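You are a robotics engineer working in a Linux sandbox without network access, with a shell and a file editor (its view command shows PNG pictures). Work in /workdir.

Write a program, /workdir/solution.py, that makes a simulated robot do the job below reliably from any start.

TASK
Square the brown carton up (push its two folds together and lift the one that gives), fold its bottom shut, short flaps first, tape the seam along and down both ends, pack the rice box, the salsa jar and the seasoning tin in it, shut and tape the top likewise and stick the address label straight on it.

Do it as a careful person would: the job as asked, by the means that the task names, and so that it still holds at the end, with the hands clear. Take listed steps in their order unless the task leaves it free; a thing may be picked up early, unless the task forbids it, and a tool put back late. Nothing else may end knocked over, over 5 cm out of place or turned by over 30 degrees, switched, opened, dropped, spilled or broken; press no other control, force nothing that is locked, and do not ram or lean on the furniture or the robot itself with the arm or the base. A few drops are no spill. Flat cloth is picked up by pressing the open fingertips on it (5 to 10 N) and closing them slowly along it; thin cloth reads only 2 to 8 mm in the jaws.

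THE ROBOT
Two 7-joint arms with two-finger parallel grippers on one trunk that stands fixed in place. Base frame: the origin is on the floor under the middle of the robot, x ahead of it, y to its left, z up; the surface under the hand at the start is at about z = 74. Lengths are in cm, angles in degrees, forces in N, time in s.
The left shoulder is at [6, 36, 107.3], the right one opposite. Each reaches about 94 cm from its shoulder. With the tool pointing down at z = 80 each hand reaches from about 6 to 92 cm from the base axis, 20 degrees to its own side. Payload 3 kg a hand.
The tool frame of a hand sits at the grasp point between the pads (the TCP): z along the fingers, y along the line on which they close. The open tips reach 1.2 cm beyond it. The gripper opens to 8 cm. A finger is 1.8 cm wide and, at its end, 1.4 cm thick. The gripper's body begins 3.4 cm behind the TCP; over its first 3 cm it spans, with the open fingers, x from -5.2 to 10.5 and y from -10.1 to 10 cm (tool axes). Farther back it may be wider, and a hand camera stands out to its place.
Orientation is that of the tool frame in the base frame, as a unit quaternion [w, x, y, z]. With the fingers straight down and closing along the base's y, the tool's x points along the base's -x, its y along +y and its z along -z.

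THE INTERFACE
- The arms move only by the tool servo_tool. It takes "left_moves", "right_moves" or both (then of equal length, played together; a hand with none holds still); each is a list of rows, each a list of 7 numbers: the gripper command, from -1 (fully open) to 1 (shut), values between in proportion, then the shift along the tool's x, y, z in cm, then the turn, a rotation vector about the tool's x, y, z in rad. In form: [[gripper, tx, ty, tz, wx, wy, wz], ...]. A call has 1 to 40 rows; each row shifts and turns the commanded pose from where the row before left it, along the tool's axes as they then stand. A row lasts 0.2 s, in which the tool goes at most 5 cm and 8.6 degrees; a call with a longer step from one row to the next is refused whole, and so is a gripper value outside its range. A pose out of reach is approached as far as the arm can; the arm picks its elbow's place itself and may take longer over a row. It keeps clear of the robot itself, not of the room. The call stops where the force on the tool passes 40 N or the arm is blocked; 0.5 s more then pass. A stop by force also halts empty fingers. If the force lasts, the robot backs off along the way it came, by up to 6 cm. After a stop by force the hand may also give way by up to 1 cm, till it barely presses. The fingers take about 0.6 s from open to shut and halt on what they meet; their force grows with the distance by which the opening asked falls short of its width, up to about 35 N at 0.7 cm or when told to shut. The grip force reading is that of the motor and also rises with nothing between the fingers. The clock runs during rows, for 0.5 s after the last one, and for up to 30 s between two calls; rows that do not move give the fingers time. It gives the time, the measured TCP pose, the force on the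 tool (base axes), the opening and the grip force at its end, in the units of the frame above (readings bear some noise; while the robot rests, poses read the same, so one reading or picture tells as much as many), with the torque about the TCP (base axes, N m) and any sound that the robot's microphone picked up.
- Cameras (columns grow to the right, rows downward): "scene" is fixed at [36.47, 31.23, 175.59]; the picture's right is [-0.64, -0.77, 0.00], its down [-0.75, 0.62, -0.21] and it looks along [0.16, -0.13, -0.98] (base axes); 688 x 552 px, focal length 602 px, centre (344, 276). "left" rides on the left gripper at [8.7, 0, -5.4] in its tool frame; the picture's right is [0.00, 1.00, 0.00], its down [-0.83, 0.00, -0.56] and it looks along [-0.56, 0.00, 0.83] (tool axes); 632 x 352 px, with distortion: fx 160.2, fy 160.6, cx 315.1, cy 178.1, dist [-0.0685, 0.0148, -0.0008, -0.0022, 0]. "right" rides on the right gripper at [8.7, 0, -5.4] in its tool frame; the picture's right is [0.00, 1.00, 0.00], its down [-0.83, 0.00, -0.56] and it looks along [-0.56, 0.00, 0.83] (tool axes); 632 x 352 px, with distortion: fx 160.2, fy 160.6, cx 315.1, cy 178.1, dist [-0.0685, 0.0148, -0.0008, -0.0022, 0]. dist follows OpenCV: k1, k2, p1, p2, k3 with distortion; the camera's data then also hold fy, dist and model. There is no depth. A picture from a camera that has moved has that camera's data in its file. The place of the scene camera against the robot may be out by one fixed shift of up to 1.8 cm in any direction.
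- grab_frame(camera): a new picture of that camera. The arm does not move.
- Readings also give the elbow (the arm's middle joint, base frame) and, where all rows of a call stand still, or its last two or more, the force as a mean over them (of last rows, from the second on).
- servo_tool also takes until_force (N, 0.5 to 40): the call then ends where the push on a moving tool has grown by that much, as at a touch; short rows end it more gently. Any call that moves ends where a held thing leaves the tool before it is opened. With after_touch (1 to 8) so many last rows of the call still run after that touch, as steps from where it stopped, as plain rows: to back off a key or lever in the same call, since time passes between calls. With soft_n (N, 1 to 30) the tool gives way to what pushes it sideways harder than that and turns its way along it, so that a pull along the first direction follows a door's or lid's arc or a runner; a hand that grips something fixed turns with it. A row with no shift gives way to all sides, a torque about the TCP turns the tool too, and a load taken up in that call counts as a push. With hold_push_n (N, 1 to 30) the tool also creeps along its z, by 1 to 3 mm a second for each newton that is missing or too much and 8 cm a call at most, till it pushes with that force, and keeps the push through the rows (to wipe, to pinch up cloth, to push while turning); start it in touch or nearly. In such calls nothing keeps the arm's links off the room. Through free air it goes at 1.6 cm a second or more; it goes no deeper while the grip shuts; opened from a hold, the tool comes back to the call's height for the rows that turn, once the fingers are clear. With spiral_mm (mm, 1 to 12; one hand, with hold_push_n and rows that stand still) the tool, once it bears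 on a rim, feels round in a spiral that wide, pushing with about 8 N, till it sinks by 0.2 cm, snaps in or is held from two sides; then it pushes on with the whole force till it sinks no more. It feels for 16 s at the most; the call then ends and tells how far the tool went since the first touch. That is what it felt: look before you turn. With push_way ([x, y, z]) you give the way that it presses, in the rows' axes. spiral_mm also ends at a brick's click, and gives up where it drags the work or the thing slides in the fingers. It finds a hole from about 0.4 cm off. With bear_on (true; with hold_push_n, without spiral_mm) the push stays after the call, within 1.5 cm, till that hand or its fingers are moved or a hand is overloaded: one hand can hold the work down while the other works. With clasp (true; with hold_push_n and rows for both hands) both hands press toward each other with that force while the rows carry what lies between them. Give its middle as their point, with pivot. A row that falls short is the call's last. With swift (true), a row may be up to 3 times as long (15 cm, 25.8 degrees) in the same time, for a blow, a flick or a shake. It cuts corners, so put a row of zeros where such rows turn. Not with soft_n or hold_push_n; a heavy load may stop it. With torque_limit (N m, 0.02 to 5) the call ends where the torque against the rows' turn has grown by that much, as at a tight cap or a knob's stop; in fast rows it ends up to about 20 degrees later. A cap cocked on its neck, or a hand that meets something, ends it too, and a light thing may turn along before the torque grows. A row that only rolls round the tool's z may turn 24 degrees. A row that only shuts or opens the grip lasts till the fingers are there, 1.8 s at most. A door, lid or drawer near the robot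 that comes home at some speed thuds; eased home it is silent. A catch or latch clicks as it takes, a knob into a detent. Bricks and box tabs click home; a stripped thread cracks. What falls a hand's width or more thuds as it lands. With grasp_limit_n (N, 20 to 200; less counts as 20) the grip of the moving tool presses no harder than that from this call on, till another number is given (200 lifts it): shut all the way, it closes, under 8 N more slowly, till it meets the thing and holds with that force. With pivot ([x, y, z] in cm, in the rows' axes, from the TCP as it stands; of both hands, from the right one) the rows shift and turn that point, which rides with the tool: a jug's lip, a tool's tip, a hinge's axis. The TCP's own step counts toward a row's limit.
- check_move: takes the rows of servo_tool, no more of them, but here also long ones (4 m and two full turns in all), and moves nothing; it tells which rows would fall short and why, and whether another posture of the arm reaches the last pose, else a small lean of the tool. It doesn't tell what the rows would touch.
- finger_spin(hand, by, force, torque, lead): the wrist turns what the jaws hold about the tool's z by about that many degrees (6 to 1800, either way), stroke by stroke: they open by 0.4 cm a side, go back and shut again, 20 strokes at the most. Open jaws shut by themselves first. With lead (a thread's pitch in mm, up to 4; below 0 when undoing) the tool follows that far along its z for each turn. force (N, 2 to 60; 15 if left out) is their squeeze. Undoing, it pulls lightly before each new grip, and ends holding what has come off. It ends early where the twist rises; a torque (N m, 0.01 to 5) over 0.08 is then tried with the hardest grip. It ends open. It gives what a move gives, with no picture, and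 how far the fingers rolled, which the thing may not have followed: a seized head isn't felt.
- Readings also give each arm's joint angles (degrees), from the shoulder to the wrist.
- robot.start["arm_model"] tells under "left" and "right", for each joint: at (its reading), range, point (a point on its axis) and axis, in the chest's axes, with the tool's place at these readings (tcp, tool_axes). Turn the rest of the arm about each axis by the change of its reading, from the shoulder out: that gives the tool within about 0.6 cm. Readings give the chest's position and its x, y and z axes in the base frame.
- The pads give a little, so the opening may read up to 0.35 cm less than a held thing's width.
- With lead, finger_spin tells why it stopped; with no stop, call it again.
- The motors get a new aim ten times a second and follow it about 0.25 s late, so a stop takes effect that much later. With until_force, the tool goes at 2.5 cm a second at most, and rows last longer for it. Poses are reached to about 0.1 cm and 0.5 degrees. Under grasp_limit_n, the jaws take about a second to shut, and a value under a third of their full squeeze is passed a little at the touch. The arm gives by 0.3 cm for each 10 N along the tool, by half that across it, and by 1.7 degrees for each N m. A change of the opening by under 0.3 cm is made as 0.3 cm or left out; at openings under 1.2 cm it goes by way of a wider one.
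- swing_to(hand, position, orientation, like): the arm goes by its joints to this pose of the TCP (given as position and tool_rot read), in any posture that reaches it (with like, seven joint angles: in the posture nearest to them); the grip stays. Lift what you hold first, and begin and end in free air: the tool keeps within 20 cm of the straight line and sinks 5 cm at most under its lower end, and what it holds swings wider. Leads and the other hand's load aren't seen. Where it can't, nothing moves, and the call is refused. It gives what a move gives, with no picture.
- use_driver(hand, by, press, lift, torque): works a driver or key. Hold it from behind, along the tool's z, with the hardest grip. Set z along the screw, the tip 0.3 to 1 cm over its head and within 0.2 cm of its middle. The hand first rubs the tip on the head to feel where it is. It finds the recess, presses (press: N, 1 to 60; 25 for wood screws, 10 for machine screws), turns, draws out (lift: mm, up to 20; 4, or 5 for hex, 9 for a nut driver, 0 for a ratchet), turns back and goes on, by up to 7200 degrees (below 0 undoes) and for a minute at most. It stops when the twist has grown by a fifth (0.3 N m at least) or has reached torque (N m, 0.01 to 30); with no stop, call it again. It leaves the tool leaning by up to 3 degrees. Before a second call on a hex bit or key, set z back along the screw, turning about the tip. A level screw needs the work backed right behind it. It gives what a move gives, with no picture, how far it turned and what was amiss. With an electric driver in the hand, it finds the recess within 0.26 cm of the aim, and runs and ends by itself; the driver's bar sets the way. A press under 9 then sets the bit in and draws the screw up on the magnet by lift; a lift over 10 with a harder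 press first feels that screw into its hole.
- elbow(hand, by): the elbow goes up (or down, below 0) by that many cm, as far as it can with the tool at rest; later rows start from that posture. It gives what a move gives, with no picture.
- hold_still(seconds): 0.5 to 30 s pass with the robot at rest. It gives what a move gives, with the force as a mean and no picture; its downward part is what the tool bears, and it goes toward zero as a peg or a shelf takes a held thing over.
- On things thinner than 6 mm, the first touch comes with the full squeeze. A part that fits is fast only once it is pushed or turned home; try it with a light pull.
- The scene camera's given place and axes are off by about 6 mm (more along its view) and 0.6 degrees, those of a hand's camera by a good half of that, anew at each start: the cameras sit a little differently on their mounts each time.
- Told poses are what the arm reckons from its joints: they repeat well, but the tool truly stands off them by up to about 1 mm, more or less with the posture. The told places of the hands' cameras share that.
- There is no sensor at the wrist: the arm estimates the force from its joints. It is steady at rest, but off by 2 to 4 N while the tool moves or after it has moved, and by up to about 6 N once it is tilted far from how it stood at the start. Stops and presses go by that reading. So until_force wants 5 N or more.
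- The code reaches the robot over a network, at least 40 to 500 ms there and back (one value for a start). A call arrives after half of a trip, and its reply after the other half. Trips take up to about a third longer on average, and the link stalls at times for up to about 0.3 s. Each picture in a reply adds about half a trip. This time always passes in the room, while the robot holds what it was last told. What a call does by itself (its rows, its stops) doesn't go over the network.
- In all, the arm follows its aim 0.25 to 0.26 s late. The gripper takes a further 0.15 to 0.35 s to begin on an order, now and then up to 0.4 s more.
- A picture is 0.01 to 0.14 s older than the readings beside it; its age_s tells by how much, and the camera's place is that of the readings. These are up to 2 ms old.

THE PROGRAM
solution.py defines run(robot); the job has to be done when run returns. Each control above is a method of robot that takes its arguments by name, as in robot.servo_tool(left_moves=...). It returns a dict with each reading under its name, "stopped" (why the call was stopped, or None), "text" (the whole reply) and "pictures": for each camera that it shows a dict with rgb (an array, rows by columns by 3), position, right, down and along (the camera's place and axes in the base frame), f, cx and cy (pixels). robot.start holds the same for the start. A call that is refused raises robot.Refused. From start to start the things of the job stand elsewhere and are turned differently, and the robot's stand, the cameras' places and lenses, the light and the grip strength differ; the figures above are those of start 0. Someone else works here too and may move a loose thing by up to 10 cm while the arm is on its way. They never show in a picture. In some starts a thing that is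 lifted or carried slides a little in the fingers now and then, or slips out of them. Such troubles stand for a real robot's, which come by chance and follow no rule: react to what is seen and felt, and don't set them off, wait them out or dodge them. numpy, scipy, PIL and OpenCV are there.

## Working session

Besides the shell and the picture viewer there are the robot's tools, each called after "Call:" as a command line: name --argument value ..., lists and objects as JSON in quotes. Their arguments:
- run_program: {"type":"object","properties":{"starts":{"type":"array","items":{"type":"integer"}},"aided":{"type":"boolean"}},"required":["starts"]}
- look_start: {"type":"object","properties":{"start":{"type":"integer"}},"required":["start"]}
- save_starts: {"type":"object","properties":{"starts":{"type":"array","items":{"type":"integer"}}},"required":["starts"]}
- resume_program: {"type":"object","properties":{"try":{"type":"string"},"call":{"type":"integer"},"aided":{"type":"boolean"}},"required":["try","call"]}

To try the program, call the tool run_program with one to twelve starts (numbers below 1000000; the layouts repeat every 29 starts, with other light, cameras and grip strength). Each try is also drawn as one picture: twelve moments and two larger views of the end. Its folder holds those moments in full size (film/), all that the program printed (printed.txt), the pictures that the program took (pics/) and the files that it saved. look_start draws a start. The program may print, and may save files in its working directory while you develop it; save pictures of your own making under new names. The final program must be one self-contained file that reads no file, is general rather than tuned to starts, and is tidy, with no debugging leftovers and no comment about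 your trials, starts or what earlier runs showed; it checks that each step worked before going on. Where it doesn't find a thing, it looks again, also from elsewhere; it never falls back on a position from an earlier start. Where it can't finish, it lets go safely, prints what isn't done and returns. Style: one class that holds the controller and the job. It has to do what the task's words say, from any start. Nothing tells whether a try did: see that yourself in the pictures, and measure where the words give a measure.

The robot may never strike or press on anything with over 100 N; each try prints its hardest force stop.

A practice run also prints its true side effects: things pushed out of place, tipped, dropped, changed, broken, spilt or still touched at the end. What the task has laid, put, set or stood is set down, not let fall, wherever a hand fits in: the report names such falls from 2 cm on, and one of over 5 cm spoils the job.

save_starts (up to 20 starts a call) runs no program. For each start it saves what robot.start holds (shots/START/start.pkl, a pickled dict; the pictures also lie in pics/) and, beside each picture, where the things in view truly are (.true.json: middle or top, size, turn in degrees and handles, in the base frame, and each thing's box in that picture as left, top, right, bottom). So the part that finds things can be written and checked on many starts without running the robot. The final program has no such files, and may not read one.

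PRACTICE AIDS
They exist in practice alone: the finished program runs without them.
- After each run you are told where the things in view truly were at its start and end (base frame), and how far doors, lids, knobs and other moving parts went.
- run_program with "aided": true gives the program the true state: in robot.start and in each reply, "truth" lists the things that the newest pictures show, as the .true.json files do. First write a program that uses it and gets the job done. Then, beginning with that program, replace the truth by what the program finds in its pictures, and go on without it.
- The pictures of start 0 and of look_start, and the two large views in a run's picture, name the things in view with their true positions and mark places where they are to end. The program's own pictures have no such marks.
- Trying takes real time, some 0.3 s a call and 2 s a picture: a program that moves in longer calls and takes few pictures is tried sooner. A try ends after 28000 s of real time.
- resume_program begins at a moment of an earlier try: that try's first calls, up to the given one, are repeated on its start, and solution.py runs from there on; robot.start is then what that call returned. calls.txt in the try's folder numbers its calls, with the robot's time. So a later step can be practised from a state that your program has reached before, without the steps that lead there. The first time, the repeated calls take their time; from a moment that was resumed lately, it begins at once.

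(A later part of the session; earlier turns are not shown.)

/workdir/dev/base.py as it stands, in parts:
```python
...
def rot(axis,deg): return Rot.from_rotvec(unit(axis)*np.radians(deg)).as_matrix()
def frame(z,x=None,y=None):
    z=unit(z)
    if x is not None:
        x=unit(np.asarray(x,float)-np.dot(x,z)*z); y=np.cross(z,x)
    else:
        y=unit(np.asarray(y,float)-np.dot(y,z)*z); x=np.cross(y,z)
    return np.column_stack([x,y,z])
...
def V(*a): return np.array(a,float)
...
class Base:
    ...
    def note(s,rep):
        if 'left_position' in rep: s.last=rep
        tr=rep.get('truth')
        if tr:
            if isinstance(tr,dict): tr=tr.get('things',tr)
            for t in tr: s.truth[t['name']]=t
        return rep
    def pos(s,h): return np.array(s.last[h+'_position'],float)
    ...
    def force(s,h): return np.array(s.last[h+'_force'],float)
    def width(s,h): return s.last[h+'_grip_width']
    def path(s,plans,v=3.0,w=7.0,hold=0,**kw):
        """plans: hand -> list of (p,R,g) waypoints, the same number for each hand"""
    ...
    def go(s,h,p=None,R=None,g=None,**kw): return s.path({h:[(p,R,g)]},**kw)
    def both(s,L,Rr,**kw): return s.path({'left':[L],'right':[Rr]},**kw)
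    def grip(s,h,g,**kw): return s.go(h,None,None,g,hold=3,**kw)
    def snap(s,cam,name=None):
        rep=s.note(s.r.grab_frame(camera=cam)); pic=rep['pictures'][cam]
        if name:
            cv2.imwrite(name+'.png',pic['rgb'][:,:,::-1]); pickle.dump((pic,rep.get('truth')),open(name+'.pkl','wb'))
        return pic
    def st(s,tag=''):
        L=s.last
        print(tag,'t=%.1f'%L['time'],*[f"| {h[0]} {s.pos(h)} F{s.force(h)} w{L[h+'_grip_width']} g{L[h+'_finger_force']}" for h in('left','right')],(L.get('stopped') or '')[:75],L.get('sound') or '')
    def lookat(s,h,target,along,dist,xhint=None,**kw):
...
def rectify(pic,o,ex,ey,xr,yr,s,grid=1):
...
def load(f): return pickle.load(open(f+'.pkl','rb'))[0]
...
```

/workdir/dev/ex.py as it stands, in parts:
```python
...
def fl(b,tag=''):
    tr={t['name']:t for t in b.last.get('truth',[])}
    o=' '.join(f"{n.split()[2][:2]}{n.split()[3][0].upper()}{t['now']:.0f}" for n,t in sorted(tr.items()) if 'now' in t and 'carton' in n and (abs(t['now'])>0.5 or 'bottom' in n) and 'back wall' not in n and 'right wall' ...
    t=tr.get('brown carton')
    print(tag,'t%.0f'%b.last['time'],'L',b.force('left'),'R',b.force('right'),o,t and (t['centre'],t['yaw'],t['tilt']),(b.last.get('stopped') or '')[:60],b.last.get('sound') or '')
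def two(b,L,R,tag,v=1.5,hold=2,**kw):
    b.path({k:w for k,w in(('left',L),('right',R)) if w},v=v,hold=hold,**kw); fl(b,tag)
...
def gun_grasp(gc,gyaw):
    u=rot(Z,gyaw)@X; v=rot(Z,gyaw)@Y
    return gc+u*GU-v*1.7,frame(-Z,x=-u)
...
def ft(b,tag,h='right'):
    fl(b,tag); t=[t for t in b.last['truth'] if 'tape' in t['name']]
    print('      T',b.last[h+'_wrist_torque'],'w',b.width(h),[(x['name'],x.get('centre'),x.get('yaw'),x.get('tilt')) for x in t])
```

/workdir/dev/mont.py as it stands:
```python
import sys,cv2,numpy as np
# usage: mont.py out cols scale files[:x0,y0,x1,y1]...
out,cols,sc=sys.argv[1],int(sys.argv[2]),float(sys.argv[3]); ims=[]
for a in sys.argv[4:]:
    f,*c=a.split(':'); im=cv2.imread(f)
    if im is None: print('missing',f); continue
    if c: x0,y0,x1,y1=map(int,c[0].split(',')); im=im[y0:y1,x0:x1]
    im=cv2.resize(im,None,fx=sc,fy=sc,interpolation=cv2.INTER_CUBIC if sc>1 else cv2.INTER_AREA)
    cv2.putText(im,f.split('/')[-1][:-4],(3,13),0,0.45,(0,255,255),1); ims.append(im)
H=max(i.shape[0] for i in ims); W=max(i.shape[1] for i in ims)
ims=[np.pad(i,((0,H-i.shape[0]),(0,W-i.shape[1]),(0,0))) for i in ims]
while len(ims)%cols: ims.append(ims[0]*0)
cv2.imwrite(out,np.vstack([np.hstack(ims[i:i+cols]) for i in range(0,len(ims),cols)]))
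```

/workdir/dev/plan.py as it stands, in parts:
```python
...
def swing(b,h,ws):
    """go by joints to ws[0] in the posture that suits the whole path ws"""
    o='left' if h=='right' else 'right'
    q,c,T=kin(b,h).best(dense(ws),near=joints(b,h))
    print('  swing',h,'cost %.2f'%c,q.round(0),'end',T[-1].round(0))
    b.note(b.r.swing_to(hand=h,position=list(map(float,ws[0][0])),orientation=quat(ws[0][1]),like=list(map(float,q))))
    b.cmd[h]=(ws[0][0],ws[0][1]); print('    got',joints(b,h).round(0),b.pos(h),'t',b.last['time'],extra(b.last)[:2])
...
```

Call:
resume_program --try "029_start28" --call 100

```text
start 28: the program crashed; ended at 229 s after 13 calls; force stops 0; side effects: parcel gun is still touched; picture: runs/030_start28/film.png
truly, at the start (base frame, cm): brown carton middle [51.5, 24.0, 74.2], turned -90.0 degrees; rice box middle [50.7, 58.5, 77.6], turned -49.0 degrees; brown carton inside top [47.0, 24.0, 82.3], turned -90.0 degrees; salsa jar middle [41.0, -9.8, 77.5], turned -90.0 degrees; seasoning tin middle [65.2, 42.9, 77.7], turned -22.0 degrees; address label middle [62.0, 53.0, 81.5], turned -90.0 degrees; brown carton back wall middle [51.5, 8.0, 75.1], turned to 178.0 degrees (shut 90.0, open 0.0); brown carton back bottom flap middle [42.4, 8.0, 75.1], turned to 0.0 degrees (shut 90.0, open 0.0); brown carton back top flap middle [60.6, 8.0, 75.1], turned to 0.0 degrees (shut 90.0, open 0.0); brown carton front bottom flap middle [42.4, 24.0, 74.2], turned to 0.0 degrees (shut 90.0, open 0.0); brown carton left wall middle [51.5, 27.5, 74.8], turned to 2.0 degrees (shut 90.0, open 0.0); brown carton left bottom flap middle [42.7, 27.5, 74.8], turned to 0.0 degrees (shut 90.0, open 0.0); label feeder middle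 [64.6, 53.0, 77.7], turned -90.0 degrees; brown carton front top flap middle [60.6, 24.0, 74.2], turned to 0.0 degrees (shut 90.0, open 0.0); brown carton left top flap middle [60.2, 27.5, 74.8], turned to 0.0 degrees (shut 90.0, open 0.0); red tape gun middle [55.4, -18.1, 76.9], turned 10.0 degrees
truly, at the end (base frame, cm): brown carton middle [55.5, 16.2, 87.1], turned -169.0 degrees; rice box middle [50.7, 58.5, 77.6], turned -49.0 degrees; brown carton inside top [57.0, 8.1, 91.6], turned -169.0 degrees; salsa jar middle [41.0, -9.8, 77.5], turned -90.0 degrees; seasoning tin middle [65.2, 42.9, 77.7], turned -22.0 degrees; address label middle [62.0, 53.0, 81.5], turned -90.0 degrees; red tape gun middle [31.5, -20.8, 109.4], turned 0.0 degrees; brown carton right bottom flap middle [49.2, 6.5, 91.8], turned to 90.0 degrees (shut 90.0, open 0.0); brown carton front bottom flap middle [56.3, 12.2, 92.2], turned to 90.3 degrees (shut 90.0, open 0.0); brown carton right wall middle [45.2, 5.9, 87.1], turned to 87.6 degrees (shut 90.0, open 0.0); brown carton back bottom flap middle [57.1, 4.0, 92.2], turned to 90.3 degrees (shut 90.0, open 0.0); brown carton left bottom flap middle [64.2, 9.6, 91.8], turned to 90.0 degrees (shut 90.0, open 0.0); brown carton right top flap middle [45.2, 6.0, 78.4], turned to 0.7 degrees (shut 90.0, open 0.0); brown carton front top flap middle [55.5, 16.2, 78.0], turned to -0.4 degrees (shut 90.0, open 0.0); brown carton back wall middle [57.9, 0.0, 87.1], turned to 92.4 degrees (shut 90.0, open 0.0); brown carton left wall middle [68.2, 10.2, 87.1], turned to 87.6 degrees (shut 90.0, open 0.0)
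truly, parts that move: brown carton back wall turns from 90 (shut) to 0 (open) degrees: 178 at the start, 92.4 to 178 on the way, 92.4 at the end; brown carton back bottom flap turns from 90 (shut) to 0 (open) degrees: 0 at the start, 0 to 90.3 on the way, 90.3 at the end; brown carton back top flap turns from 90 (shut) to 0 (open) degrees: 0 at the start, 0 to 0 on the way, 0 at the end; brown carton front bottom flap turns from 90 (shut) to 0 (open) degrees: 0 at the start, 0 to 90.3 on the way, 90.3 at the end; brown carton left wall turns from 90 (shut) to 0 (open) degrees: 2 at the start, 2 to 87.6 on the way, 87.6 at the end; brown carton left bottom flap turns from 90 (shut) to 0 (open) degrees: 0 at the start, 0 to 90 on the way, 90 at the end; brown carton front top flap turns from 90 (shut) to 0 (open) degrees: 0 at the start, -0.4 to 0 on the way, -0.4 at the end; brown carton left top flap turns from 90 (shut) to 0 (open) degrees: 0 at the start, 0 to 0 on the way, 0 at the end
0 t=218.3 | l [40.5  20.21 88.03] F[ 2.2 -1.5 -3.7] w8.0 g0.0 | r [ 32.73   5.09 104.57] F[ 1.5  1.4 -2.9] w2.19 g32.3  
['heard: snap']
1 t=219.6 | l [40.5  20.21 88.03] F[ 2.2 -1.5 -3.7] w8.0 g0.1 | r [ 31.69   4.88 104.59] F[ 1.7  0.7 -2.9] w2.19 g32.0  
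[]
2 t=221.0 | l [40.51 20.22 88.03] F[ 2.4 -1.5 -3.8] w8.0 g0.1 | r [ 30.7    4.67 104.58] F[ 0.9  2.4 -1.6] w2.19 g31.5  
[]
3 t=222.3 | l [40.5  20.22 88.03] F[ 2.4 -1.5 -3.8] w8.0 g0.1 | r [ 29.73   4.46 104.63] F[ 1.   2.4 -1.7] w2.19 g32.1  
[]
4 t=223.6 | l [40.5  20.22 88.03] F[ 2.5 -1.  -4.1] w8.0 g0.1 | r [ 28.72   4.26 104.61] F[ 2.1  1.1 -3.3] w2.19 g31.6  
[]
  swing left cost 3.13 [  -9.  -81.  102.  170. -131.   33.   51.] end [ -18.  -85.  126.  161. -106.   38.   48.]
Traceback (most recent call last):
  File "solution.py", line 11, in run
    b.swing('left',[(p+Z*12,R),(p,R)]); b.go('left',p); b.snap('left','near')
    ~~~~~~~^^^^^^^^^^^^^^^^^^^^^^^^^^^
  File "/workdir/dev/plan.py", line 81, in swing
    b.note(b.r.swing_to(hand=h,position=list(map(float,ws[0][0])),orientation=quat(ws[0][1]),like=list(map(float,q))))
           ~~~~~~~~~~~~^^^^^^^^^^^^^^^^^^^^^^^^^^^^^^^^^^^^^^^^^^^^^^^^^^^^^^^^^^^^^^^^^^^^^^^^^^^^^^^^^^^^^^^^^^^^^^
Refused: it found no way there; nothing moved
```

```bash
cd /workdir && R=runs/030_start28; python3 dev/mont.py pics/m.png 4 1.7 $R/k0.png:260,90,470,230 $R/k1.png:260,90,470,230 $R/k2.png:260,90,470,230 $R/k3.png:260,90,470,230 $R/k4.png:260,90,470,230 $R/near.png:210,90,420,230 $R/far.png:210,90,420,230
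```

```text
missing runs/030_start28/near.png
missing runs/030_start28/far.png[ WARN:0@0.046] global loadsave.cpp:275 findDecoder imread_('runs/030_start28/near.png'): can't open/read file: check file path/integrity
[ WARN:0@0.046] global loadsave.cpp:275 findDecoder imread_('runs/030_start28/far.png'): can't open/read file: check file path/integrity
```

View /workdir/pics/m.png

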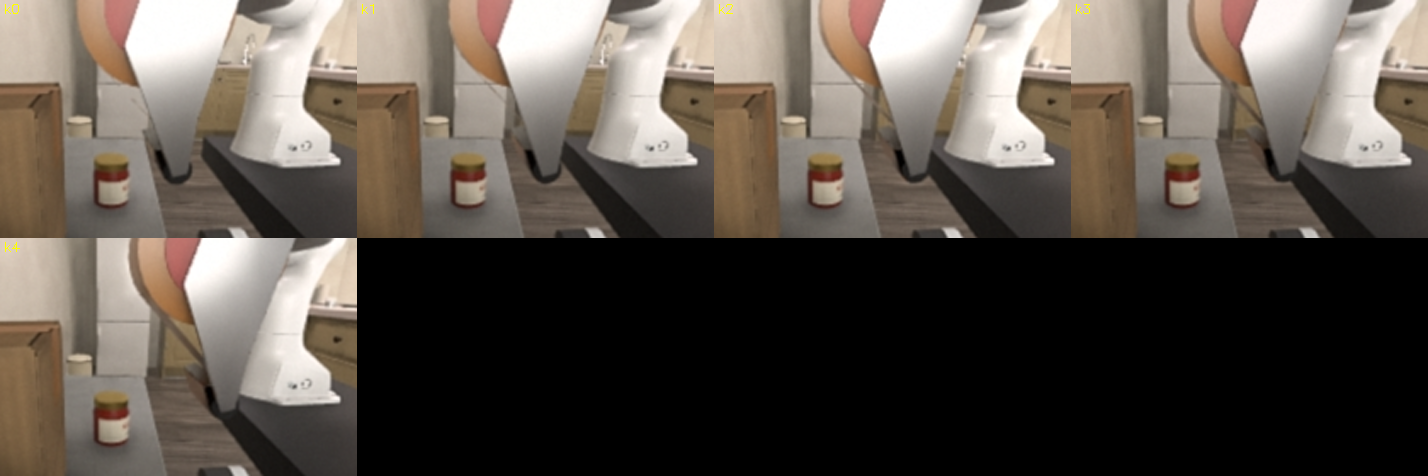

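```bash
cd /workdir/dev && python3 -c "
from base import *
e=rot(Z,11)@X; n=rot(Z,11)@Y; c=V(56.7,8.05,92.2)
ims=[]
for f in('../runs/029_start28/l5','../runs/029_start28/l6'):
    pic=load(f); pic['rgb']=(pic['rgb']/1.5).astype(np.uint8); ims.append(rectify(pic,c+n*2.4,-e,Z,(6,28),(-11,8),32))
cv2.imwrite('../pics/m.png',np.hstack(ims))"
cd /workdir; sed -i "s/b.last.get('sound') or ''/b.last.get('heard') or ''/" dev/ex.py; sed -i "s/L.get('sound') or ''/L.get('heard') or ''/" dev/base.py
python3 - <<'EOF'
s=open('/workdir/dev/base.py').read()
s=s.replace("        if 'left_position' in rep: s.last=rep\n","        if 'left_position' in rep: s.last=rep\n        for l in rep.get('text','').split('\\n'):\n            if l.startswith('heard'): print('   >>',l,'t',rep.get('time'))\n")
open('/workdir/dev/base.py','w').write(s)
EOF
```

```text
(no output)
```

View /workdir/pics/m.png

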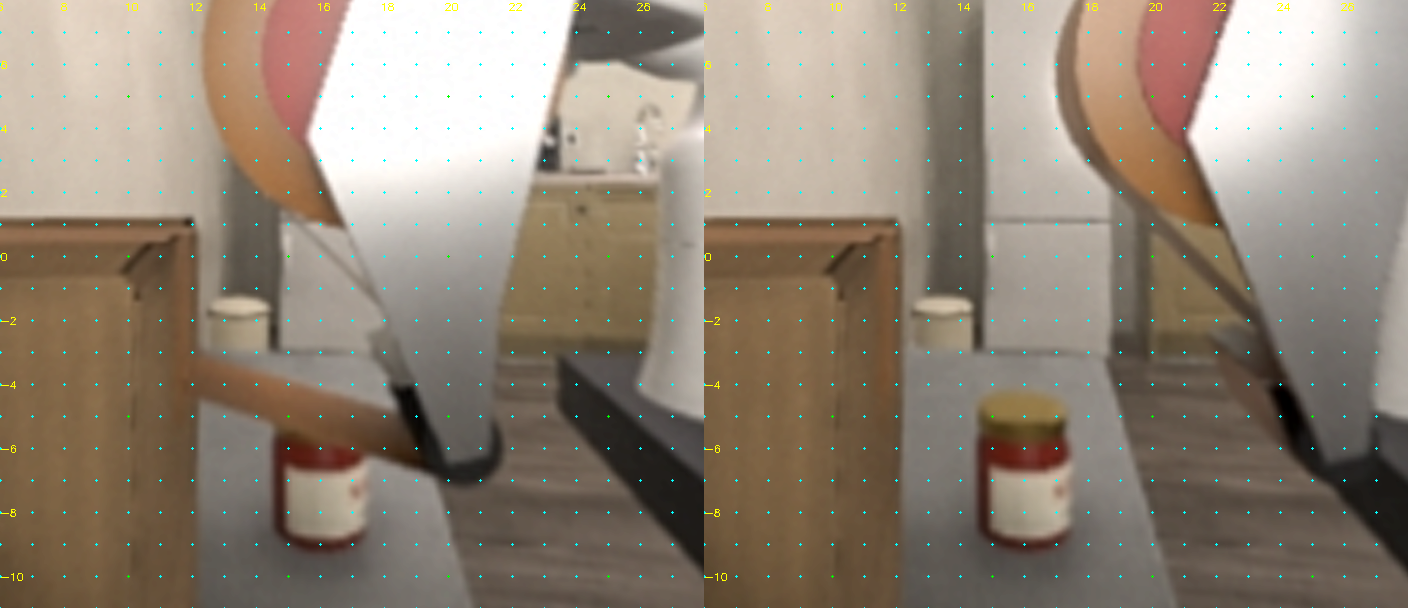

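```bash
cd /workdir && cat > solution.py <<'EOF'
import sys; sys.path.insert(0,'/workdir/dev')
from ex import *
from plan import *
def run(robot):
    b=Base(robot); b.g={'left':-1.0,'right':1.0}; b.fatal=False
    b.go('right',b.pos('right')+V(0,-25,8))
    p,R=b.lookat('left',V(45,6,87),V(0.55,-0.75,-0.25),20,xhint=-Z)
    b.go('left',p,R); b.snap('left','near')
    b.go('left',p+Z*22)
    p,R=b.lookat('left',V(68,10,87),V(-0.4,-0.75,-0.45),20,xhint=-Z)
    b.go('left',p+Z*18,R); b.go('left',p); b.snap('left','far')
EOF
```

```text
(no output)
```

Call:
resume_program --try "029_start28" --call 102

```text
start 28: the program ran to its end; ended at 235 s after 7 calls; force stops 0; side effects: parcel gun is still touched; picture: runs/031_start28/film.png
truly, at the start (base frame, cm): brown carton middle [51.5, 24.0, 74.2], turned -90.0 degrees; rice box middle [50.7, 58.5, 77.6], turned -49.0 degrees; brown carton inside top [47.0, 24.0, 82.3], turned -90.0 degrees; salsa jar middle [41.0, -9.8, 77.5], turned -90.0 degrees; seasoning tin middle [65.2, 42.9, 77.7], turned -22.0 degrees; address label middle [62.0, 53.0, 81.5], turned -90.0 degrees; brown carton back wall middle [51.5, 8.0, 75.1], turned to 178.0 degrees (shut 90.0, open 0.0); brown carton back bottom flap middle [42.4, 8.0, 75.1], turned to 0.0 degrees (shut 90.0, open 0.0); brown carton back top flap middle [60.6, 8.0, 75.1], turned to 0.0 degrees (shut 90.0, open 0.0); brown carton front bottom flap middle [42.4, 24.0, 74.2], turned to 0.0 degrees (shut 90.0, open 0.0); brown carton left wall middle [51.5, 27.5, 74.8], turned to 2.0 degrees (shut 90.0, open 0.0); brown carton left bottom flap middle [42.7, 27.5, 74.8], turned to 0.0 degrees (shut 90.0, open 0.0); label feeder middle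 [64.6, 53.0, 77.7], turned -90.0 degrees; brown carton front top flap middle [60.6, 24.0, 74.2], turned to 0.0 degrees (shut 90.0, open 0.0); brown carton left top flap middle [60.2, 27.5, 74.8], turned to 0.0 degrees (shut 90.0, open 0.0); red tape gun middle [55.4, -18.1, 76.9], turned 10.0 degrees
truly, at the end (base frame, cm): brown carton middle [55.5, 16.2, 87.1], turned -169.0 degrees; rice box middle [50.7, 58.5, 77.6], turned -49.0 degrees; brown carton inside top [57.0, 8.1, 91.6], turned -169.0 degrees; salsa jar middle [41.0, -9.8, 77.5], turned -90.0 degrees; seasoning tin middle [65.2, 42.9, 77.7], turned -22.0 degrees; address label middle [62.0, 53.0, 81.5], turned -90.0 degrees; red tape gun middle [31.6, -20.8, 109.3], turned 0.0 degrees; brown carton left wall middle [68.2, 10.2, 87.1], turned to 87.6 degrees (shut 90.0, open 0.0); brown carton left bottom flap middle [64.2, 9.6, 91.8], turned to 90.0 degrees (shut 90.0, open 0.0); brown carton left top flap middle [68.2, 10.2, 78.4], turned to 0.0 degrees (shut 90.0, open 0.0); brown carton front bottom flap middle [56.3, 12.2, 92.2], turned to 90.3 degrees (shut 90.0, open 0.0); leaflet middle [92.9, 16.0, 87.3], turned -90.0 degrees; brown carton front top flap middle [55.5, 16.2, 78.0], turned to -0.4 degrees (shut 90.0, open 0.0); brown carton back bottom flap middle [57.1, 4.0, 92.2], turned to 90.3 degrees (shut 90.0, open 0.0); brown carton back wall middle [57.9, 0.0, 87.1], turned to 92.4 degrees (shut 90.0, open 0.0); brown carton right bottom flap middle [49.2, 6.5, 91.8], turned to 90.0 degrees (shut 90.0, open 0.0)
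truly, parts that move: brown carton back wall turns from 90 (shut) to 0 (open) degrees: 178 at the start, 92.4 to 178 on the way, 92.4 at the end; brown carton back bottom flap turns from 90 (shut) to 0 (open) degrees: 0 at the start, 0 to 90.3 on the way, 90.3 at the end; brown carton back top flap turns from 90 (shut) to 0 (open) degrees: 0 at the start, 0 to 0 on the way, 0 at the end; brown carton front bottom flap turns from 90 (shut) to 0 (open) degrees: 0 at the start, 0 to 90.3 on the way, 90.3 at the end; brown carton left wall turns from 90 (shut) to 0 (open) degrees: 2 at the start, 2 to 87.6 on the way, 87.6 at the end; brown carton left bottom flap turns from 90 (shut) to 0 (open) degrees: 0 at the start, 0 to 90 on the way, 90 at the end; brown carton front top flap turns from 90 (shut) to 0 (open) degrees: 0 at the start, -0.4 to 0 on the way, -0.4 at the end; brown carton left top flap turns from 90 (shut) to 0 (open) degrees: 0 at the start, 0 to 0 on the way, 0 at the end
  !! short left [73.34 20.01 88.31] [73.18 20.18 90.13] [-19.1, 96.5, 61.3, 27.9, 22.2, 112.4, 72.1] ['left hand out of reach, approached as far as the arm can: row 6 (row 6: joint 2 at its end (1 is at the shoulder); short by 1.8 cm and 0.0 degrees)']
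```

```bash
cd /workdir/dev && python3 -c "
from base import *
e=rot(Z,11)@X; n=rot(Z,11)@Y; c=V(56.7,8.05,92.2)
ims=[]
for f,sg in(('near',-1),('far',1)):
    pic=load('../runs/031_start28/'+f); ims.append(rectify(pic,c+e*sg*11.85,sg*n,Z,(-10,10),(-13,3),25))
cv2.imwrite('../pics/m.png',np.hstack(ims))"
```

```text
(no output)
```

View /workdir/pics/m.png

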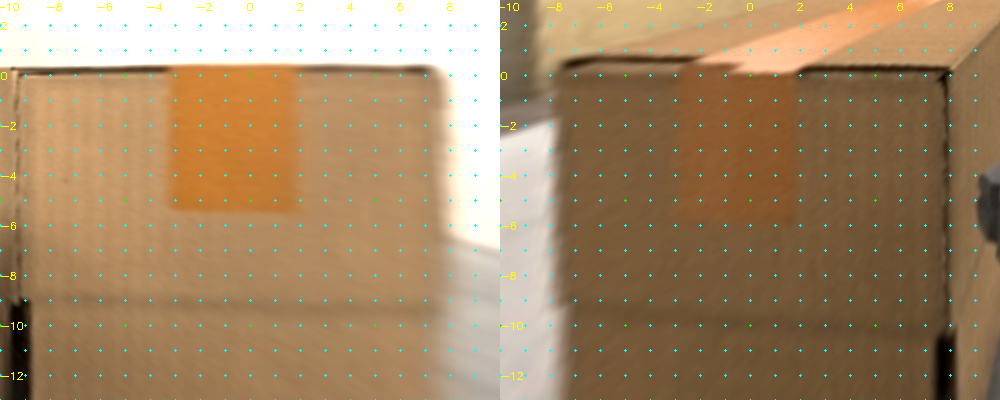

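```bash
cd /workdir
cat >> dev/ex.py <<'EOF'
def flip(b,c,yaw,c2,sq=0.45,el0=25,el1=42):
    e=rot(Z,yaw)@X; n=rot(Z,yaw)@Y
    def W(cc,z,a,el,d):
        out=[]
        for sg in(1,-1):
            R=rot(e,sg*el)@rot(n,a)@frame(-sg*n,x=Z)
            k=-1 if a>90 else 1
            out.append((cc+Z*z+n*sg*(8.35+d)-R@V(0.75*k*np.clip(el/8,0,1),0,1.2),R,-1))
        return out
    def mv(pts,tag,**kw):
        ws=[W(*p) for p in pts]; two(b,[w[0] for w in ws],[w[1] for w in ws],tag,**kw)
    pre=[(c,107,0,el0,8),(c,87.3,0,el0,3)]
    air=[(c,97,0,el0,-sq),(c,97,0,8,-sq),(c,97,0,0,-sq)]
    turn=[(c+(c2-c)*a/180,97,a,0,-sq) for a in range(20,181,20)]
    fin=[(c2,96,180,8,-sq),(c2,90,180,el1,-sq)]
    for i,h in((1,'right'),(0,'left')): b.swing(h,[W(*p)[i] for p in pre+air+turn+fin+[(c2,79,180,el1,0)]])
    mv(pre,'pre',v=3); mv([(c,87.3,0,el0,-sq)],'clasp',v=0.7)
    mv(air[:1],'up'); mv(air[1:],'level'); mv(turn[:4],'80');b.snap('scene','f1'); mv(turn[4:],'180'); mv(fin,'tilted')
    for z in(82,81,80.5,80): mv([(c2,z,180,el1,-sq)],z)
    mv([(c2,80,180,el1,2),(c2,100,180,el1,6)],'free'); b.snap('scene','f2')
EOF
cat > solution.py <<'EOF'
import sys; sys.path.insert(0,'/workdir/dev')
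from ex import *
from plan import *
def run(robot):
    b=Base(robot); b.g={'left':-1.0,'right':1.0}
    p,R=gun_grasp(V(55.4,-18.1,76.9),10)
    b.both((b.pos('left')+V(5,10,25),),(b.pos('right')+V(10,-25,12),))
    b.swing('right',[(p+Z*32,R),(p,R)])
    b.go('right',p+Z*1.5); b.go('right',p-Z*0.3,v=0.7,hold=2); ft(b,'down')
    b.grip('right',-0.2); b.go('right',p+Z*30); ft(b,'left it')
    flip(b,V(56.7,8.05,0),11,V(56.7,8.05,0))
EOF
```

```text
(no output)
```

Call:
resume_program --try "029_start28" --call 102 --aided true

```text
start 28: the program ran to its end; ended at 261 s after 16 calls; force stops 0; side effects: parcel is still touched; parcel back is still touched; parcel front bottom is still touched; picture: runs/032_start28/film.png
truly, at the start (base frame, cm): brown carton middle [51.5, 24.0, 74.2], turned -90.0 degrees; rice box middle [50.7, 58.5, 77.6], turned -49.0 degrees; brown carton inside top [47.0, 24.0, 82.3], turned -90.0 degrees; salsa jar middle [41.0, -9.8, 77.5], turned -90.0 degrees; seasoning tin middle [65.2, 42.9, 77.7], turned -22.0 degrees; address label middle [62.0, 53.0, 81.5], turned -90.0 degrees; brown carton back wall middle [51.5, 8.0, 75.1], turned to 178.0 degrees (shut 90.0, open 0.0); brown carton back bottom flap middle [42.4, 8.0, 75.1], turned to 0.0 degrees (shut 90.0, open 0.0); brown carton back top flap middle [60.6, 8.0, 75.1], turned to 0.0 degrees (shut 90.0, open 0.0); brown carton front bottom flap middle [42.4, 24.0, 74.2], turned to 0.0 degrees (shut 90.0, open 0.0); brown carton left wall middle [51.5, 27.5, 74.8], turned to 2.0 degrees (shut 90.0, open 0.0); brown carton left bottom flap middle [42.7, 27.5, 74.8], turned to 0.0 degrees (shut 90.0, open 0.0); label feeder middle [64.6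, 53.0, 77.7], turned -90.0 degrees; brown carton front top flap middle [60.6, 24.0, 74.2], turned to 0.0 degrees (shut 90.0, open 0.0); brown carton left top flap middle [60.2, 27.5, 74.8], turned to 0.0 degrees (shut 90.0, open 0.0); red tape gun middle [55.4, -18.1, 76.9], turned 10.0 degrees
truly, at the end (base frame, cm): brown carton middle [54.6, 15.1, 90.2], turned -158.0 degrees; rice box middle [50.7, 58.5, 77.6], turned -49.0 degrees; brown carton inside top [59.1, 8.0, 94.3], turned -158.0 degrees; salsa jar middle [41.0, -9.8, 77.5], turned -90.0 degrees; seasoning tin middle [65.2, 42.9, 77.7], turned -22.0 degrees; address label middle [62.0, 53.0, 81.5], turned -90.0 degrees; brown carton back bottom flap middle [60.2, 4.1, 95.0], turned to 90.2 degrees (shut 90.0, open 0.0); brown carton front bottom flap middle [57.8, 11.9, 94.9], turned to 90.3 degrees (shut 90.0, open 0.0); brown carton back wall middle [60.1, -0.3, 90.2], turned to 92.4 degrees (shut 90.0, open 0.0); brown carton left bottom flap middle [65.4, 10.8, 91.9], turned to 90.0 degrees (shut 90.0, open 0.0); brown carton right bottom flap middle [52.3, 5.1, 97.3], turned to 90.0 degrees (shut 90.0, open 0.0); brown carton left wall middle [67.5, 11.5, 86.1], turned to 87.6 degrees (shut 90.0, open 0.0); brown carton back top flap middle [57.0, -1.2, 81.7], turned to 2.7 degrees (shut 90.0, open 0.0); brown carton right wall middle [47.2, 3.3, 94.4], turned to 87.6 degrees (shut 90.0, open 0.0); brown carton front top flap middle [51.4, 14.2, 81.7], turned to -3.9 degrees (shut 90.0, open 0.0); brown carton left top flap middle [64.5, 10.4, 77.9], turned to 0.0 degrees (shut 90.0, open 0.0)
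truly, parts that move: brown carton back wall turns from 90 (shut) to 0 (open) degrees: 178 at the start, 92.4 to 178 on the way, 92.4 at the end; brown carton back bottom flap turns from 90 (shut) to 0 (open) degrees: 0 at the start, 0 to 90.3 on the way, 90.2 at the end; brown carton back top flap turns from 90 (shut) to 0 (open) degrees: 0 at the start, 0 to 2.7 on the way, 2.7 at the end; brown carton front bottom flap turns from 90 (shut) to 0 (open) degrees: 0 at the start, 0 to 90.3 on the way, 90.3 at the end; brown carton left wall turns from 90 (shut) to 0 (open) degrees: 2 at the start, 2 to 87.6 on the way, 87.6 at the end; brown carton left bottom flap turns from 90 (shut) to 0 (open) degrees: 0 at the start, 0 to 90 on the way, 90 at the end; brown carton front top flap turns from 90 (shut) to 0 (open) degrees: 0 at the start, -3.9 to 0.8 on the way, -3.9 at the end; brown carton left top flap turns from 90 (shut) to 0 (open) degrees: 0 at the start, 0 to 0 on the way, 0 at the end
  swing right cost 0.24 [-96.  25. 121. 128. -23.  67.  27.] end [-27.  34.  38. 135. -52.  26.  45.]
    got [-93.  26. 119. 128. -25.  68.  29.] [ 51.73 -20.5  108.89] t 224.3 []
down t229 L [ 2.  -2.3 -3.3] R [ 0.3  2.2 -1.7] baB90 frB90 leB90 leW88 riB90 riT1 ([55.5, 16.2, 87.1], -169.0, 90)  
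      T [-0.24, -0.13, 0.0] w 2.19 [('red tape gun', [55.3, -18.1, 76.9], 10.0, 0)]
left it t234 L [ 1.5 -2.6 -2.7] R [-0.1  2.1 -0.9] baB90 frB90 leB90 leW88 riB90 riT1 ([55.5, 16.2, 87.1], -169.0, 90)  
      T [-0.1, -0.2, -0.01] w 4.78 [('red tape gun', [55.3, -18.1, 76.9], 10.0, 0)]
  swing right cost 217.93 [ 77.  63. -93. 114. 115. 127.  57.] end [ 45.  40. -23. 109.  82.  61. 119.]
    got [ 76.  58. -90. 113. 109. 122.  55.] [ 60.12  -9.38 106.8 ] t 241.0 []
  swing left cost 202.64 [ 44. -14. -48. 141.  67.  62.  55.] end [ 22.  25. -11. 132.  91.  47. 119.]
    got [ 43. -13. -47. 141.  67.  62.  55.] [ 53.31  25.46 106.84] t 243.5 []
pre t247 L [ 2.6 -1.4 -0.1] R [0.2 1.5 1.9] baB90 frB90 leB90 leW88 riB90 riT1 ([55.5, 16.2, 87.1], -169.0, 90)  
clasp t249 L [-0.2  9.6 -1.1] R [ 2.8 -8.4  1.8] baB90 frB90 leB90 leW88 riB90 riT1 ([55.5, 16.0, 87.1], -169.0, 90)  
up t251 L [-0.3  6.7 -2.4] R [ 3.1 -4.5  1.2] baB90 frB90 leB90 leW88 riB90 riT1 ([53.9, 15.8, 90.6], -169.0, 90)  
level t253 L [ 1.9 -1.4 -2.7] R [1.8 0.9 1.6] baB90 frB90 frT1 leB90 leW88 riB90 riT1 ([52.0, 16.0, 87.1], -166.0, 90)  
80 t257 L [ 3.7 -1.7 10.8] R [0.7 1.9 2.2] baB90 frB90 leB90 leW88 riB90 riT1 ([49.3, 15.3, 87.1], -166.0, 90)  
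180 t258 L [ 3.4  0.9 13. ] R [0.8 2.  2.1] baB90 frB90 frT1 leB90 leW88 riB90 riT1 ([48.7, 15.2, 87.1], -166.0, 90)  
  !! short left [54.93 17.17 90.25] [61.7  18.55 98.03] [40.7, 12.8, -30.6, 143.8, 153.1, 72.8, 104.4] []
```

```bash
cd /workdir && tail -17 runs/032_start28/calls.txt | tr '\n' ';'; cat > solution.py <<'EOF'
import sys; sys.path.insert(0,'/workdir/dev')
from ex import *
from plan import *
def run(robot):
    b=Base(robot); b.g={'left':-1.0,'right':-1.0}
    c=V(56.7,8.05,0); e=rot(Z,11)@X; n=rot(Z,11)@Y
    def W(z,el,d):
        out=[]
        for sg in(1,-1):
            R=rot(e,sg*el)@frame(-sg*n,x=Z)
            out.append((c+Z*z+n*sg*(8.35+d)-R@V(0.75*np.clip(el/8,0,1),0,1.2),R,-1))
        return out
    def mv(pts,tag,**kw):
        ws=[W(*p) for p in pts]; b.path({'left':[w[0] for w in ws],'right':[w[1] for w in ws]},hold=2,**kw)
        T={t['name']:t for t in b.last['truth']}
        print(tag,b.force('left'),b.force('right'),b.width('left'),b.width('right'),[T.get('brown carton'+k,{}).get('centre') for k in('',' back wall',' left bottom flap',' right bottom flap')])
    for el,sq in((25,0.45),(25,0.9),(0,0.6)):
        mv([(87.3,el,1.5)],'pre',v=2); mv([(87.3,el,-sq)],'clasp',v=0.7)
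        for z in(88,89.5): mv([(z,el,-sq)],z,v=0.5)
        mv([(89.5,el,-sq)],'wait'); mv([(87.3,el,-sq)],'down',v=0.5)
EOF
```

```text
102 218.9 s grab_frame;103 221.6 s servo_tool;104 224.3 s swing_to;105 227.2 s servo_tool;106 228.8 s servo_tool;107 230.7 s servo_tool;108 233.6 s servo_tool;109 241.0 s swing_to;110 243.5 s swing_to;111 246.6 s servo_tool;112 248.6 s servo_tool;113 251.1 s servo_tool;114 253.2 s servo_tool;115 256.8 s servo_tool;116 257.0 s grab_frame;117 258.2 s servo_tool;118 260.6 s servo_tool;
```

Call:
resume_program --try "032_start28" --call 111 --aided true

```text
start 28: the program ran to its end; ended at 276 s after 18 calls; force stops 0; side effects: parcel is still touched; parcel back is still touched; picture: runs/033_start28/film.png
truly, at the start (base frame, cm): brown carton middle [51.5, 24.0, 74.2], turned -90.0 degrees; rice box middle [50.7, 58.5, 77.6], turned -49.0 degrees; brown carton inside top [47.0, 24.0, 82.3], turned -90.0 degrees; salsa jar middle [41.0, -9.8, 77.5], turned -90.0 degrees; seasoning tin middle [65.2, 42.9, 77.7], turned -22.0 degrees; address label middle [62.0, 53.0, 81.5], turned -90.0 degrees; brown carton back wall middle [51.5, 8.0, 75.1], turned to 178.0 degrees (shut 90.0, open 0.0); brown carton back bottom flap middle [42.4, 8.0, 75.1], turned to 0.0 degrees (shut 90.0, open 0.0); brown carton back top flap middle [60.6, 8.0, 75.1], turned to 0.0 degrees (shut 90.0, open 0.0); brown carton front bottom flap middle [42.4, 24.0, 74.2], turned to 0.0 degrees (shut 90.0, open 0.0); brown carton left wall middle [51.5, 27.5, 74.8], turned to 2.0 degrees (shut 90.0, open 0.0); brown carton left bottom flap middle [42.7, 27.5, 74.8], turned to 0.0 degrees (shut 90.0, open 0.0); label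 feeder middle [64.6, 53.0, 77.7], turned -90.0 degrees; brown carton front top flap middle [60.6, 24.0, 74.2], turned to 0.0 degrees (shut 90.0, open 0.0); brown carton left top flap middle [60.2, 27.5, 74.8], turned to 0.0 degrees (shut 90.0, open 0.0); red tape gun middle [55.4, -18.1, 76.9], turned 10.0 degrees
truly, at the end (base frame, cm): brown carton middle [55.5, 16.1, 87.1], turned -169.0 degrees; rice box middle [50.7, 58.5, 77.6], turned -49.0 degrees; brown carton inside top [57.1, 8.1, 91.6], turned -169.0 degrees; salsa jar middle [41.0, -9.8, 77.5], turned -90.0 degrees; seasoning tin middle [65.2, 42.9, 77.7], turned -22.0 degrees; address label middle [62.0, 53.0, 81.5], turned -90.0 degrees; brown carton back wall middle [58.0, -0.1, 87.1], turned to 92.4 degrees (shut 90.0, open 0.0); brown carton back bottom flap middle [57.2, 3.9, 92.2], turned to 90.1 degrees (shut 90.0, open 0.0); brown carton front bottom flap middle [56.3, 12.1, 92.2], turned to 90.2 degrees (shut 90.0, open 0.0); brown carton front top flap middle [55.5, 16.1, 78.0], turned to 0.4 degrees (shut 90.0, open 0.0); brown carton back top flap middle [58.0, 0.0, 78.0], turned to 1.2 degrees (shut 90.0, open 0.0); brown carton left bottom flap middle [64.2, 9.6, 91.8], turned to 89.9 degrees (shut 90.0, open 0.0); brown carton right bottom flap middle [49.3, 6.4, 91.8], turned to 89.9 degrees (shut 90.0, open 0.0); brown carton left wall middle [68.2, 10.2, 87.1], turned to 87.6 degrees (shut 90.0, open 0.0); brown carton right wall middle [45.3, 5.8, 87.1], turned to 87.6 degrees (shut 90.0, open 0.0); brown carton right top flap middle [45.3, 5.8, 78.4], turned to 0.7 degrees (shut 90.0, open 0.0)
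truly, parts that move: brown carton back wall turns from 90 (shut) to 0 (open) degrees: 178 at the start, 92.4 to 178 on the way, 92.4 at the end; brown carton back bottom flap turns from 90 (shut) to 0 (open) degrees: 0 at the start, 0 to 90.3 on the way, 90.1 at the end; brown carton back top flap turns from 90 (shut) to 0 (open) degrees: 0 at the start, 0 to 1.2 on the way, 1.2 at the end; brown carton front bottom flap turns from 90 (shut) to 0 (open) degrees: 0 at the start, 0 to 90.3 on the way, 90.2 at the end; brown carton left wall turns from 90 (shut) to 0 (open) degrees: 2 at the start, 2 to 87.6 on the way, 87.6 at the end; brown carton left bottom flap turns from 90 (shut) to 0 (open) degrees: 0 at the start, 0 to 90 on the way, 89.9 at the end; brown carton front top flap turns from 90 (shut) to 0 (open) degrees: 0 at the start, -0.4 to 0.4 on the way, 0.4 at the end; brown carton left top flap turns from 90 (shut) to 0 (open) degrees: 0 at the start, 0 to 0 on the way, 0 at the end
pre [ 0.1 -0.2 -1.2] [0.4 1.  2.4] 8.0 7.98 [[55.5, 16.2, 87.1], [57.9, 0.0, 87.1], [64.2, 9.6, 91.8], [49.2, 6.5, 91.8]]
clasp [ 0.1  8.3 -0.7] [ 3.3 -8.4  1.9] 8.0 7.98 [[55.5, 16.1, 87.1], [57.9, -0.1, 87.1], [64.2, 9.6, 91.8], [49.3, 6.4, 91.8]]
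88 [-0.8  8.6 -1.9] [ 3.2 -8.2  1.4] 8.0 7.98 [[55.5, 16.1, 87.1], [58.0, -0.1, 87.1], [64.2, 9.6, 91.8], [49.3, 6.4, 91.8]]
89.5 [-1.1  9.4 -0.4] [ 2.6 -9.4  1. ] 8.0 7.98 [[55.5, 16.1, 87.1], [58.0, -0.1, 87.1], [64.2, 9.6, 91.8], [49.3, 6.4, 91.8]]
wait [-1.   9.4 -0.4] [ 2.7 -9.4  1. ] 8.0 7.98 [[55.5, 16.1, 87.1], [58.0, -0.1, 87.1], [64.2, 9.6, 91.8], [49.3, 6.4, 91.8]]
down [-0.8 10.4  0.4] [ 2.7 -8.9  1.5] 8.0 7.98 [[55.5, 16.1, 87.1], [58.0, -0.1, 87.1], [64.2, 9.6, 91.8], [49.3, 6.4, 91.8]]
pre [ 1.7 -2.1 -1.1] [0.1 1.4 1.5] 8.0 7.98 [[55.5, 16.1, 87.1], [58.0, -0.1, 87.1], [64.2, 9.6, 91.8], [49.3, 6.4, 91.8]]
clasp [-2.8 16.5 -1.6] [  3.6 -15.9   2.8] 8.0 7.98 [[55.5, 16.1, 87.1], [58.0, -0.1, 87.1], [64.2, 9.6, 91.8], [49.3, 6.4, 91.8]]
88 [-2.1 17.4 -1.9] [  4.8 -18.1   1.7] 8.0 7.98 [[55.5, 16.0, 87.1], [58.0, -0.1, 87.2], [64.2, 9.5, 91.8], [49.3, 6.4, 91.8]]
89.5 [-2.4 16.  -1.5] [  4.8 -17.4   1.8] 8.0 7.98 [[55.5, 16.0, 87.1], [58.0, -0.1, 87.2], [64.2, 9.6, 91.8], [49.3, 6.4, 91.8]]
wait [-2.5 16.  -1.5] [  4.8 -17.5   1.7] 8.0 7.98 [[55.5, 16.0, 87.1], [58.0, -0.1, 87.1], [64.2, 9.5, 91.8], [49.3, 6.4, 91.8]]
down [-1.9 16.3 -0.6] [  4.6 -16.5   2.6] 8.0 7.98 [[55.5, 16.0, 87.1], [58.0, -0.1, 87.1], [64.2, 9.5, 91.8], [49.3, 6.4, 91.8]]
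pre [ 1.  -0.3 -1.8] [1.1 1.9 2.7] 8.0 7.98 [[55.5, 16.1, 87.1], [57.9, -0.1, 87.1], [64.1, 9.6, 91.8], [49.2, 6.5, 91.8]]
clasp [-1.4 11.7 -1.1] [  1.8 -10.7   2.8] 8.0 7.98 [[55.5, 16.1, 87.1], [58.0, -0.1, 87.1], [64.2, 9.6, 91.8], [49.3, 6.4, 91.8]]
88 [-0.7 10.8 -3. ] [  4.5 -10.3  -0.4] 8.0 7.98 [[55.6, 16.1, 87.8], [58.0, -0.1, 87.8], [64.2, 9.6, 92.5], [49.3, 6.4, 92.5]]
89.5 [-0.3 10.2 -2.3] [ 1.7 -9.7  0.2] 8.0 7.98 [[55.5, 16.1, 89.3], [58.0, -0.1, 89.3], [64.3, 9.6, 94.0], [49.4, 6.4, 94.0]]
wait [-0.3 10.2 -2.3] [ 1.7 -9.6  0.4] 8.0 7.98 [[55.5, 16.1, 89.3], [58.0, -0.1, 89.3], [64.3, 9.6, 94.0], [49.4, 6.4, 94.0]]
down [-1.2  9.8  0.4] [ 3.5 -9.4  3.1] 8.0 7.98 [[55.5, 16.1, 87.1], [58.0, -0.1, 87.1], [64.2, 9.6, 91.8], [49.3, 6.4, 91.8]]
```

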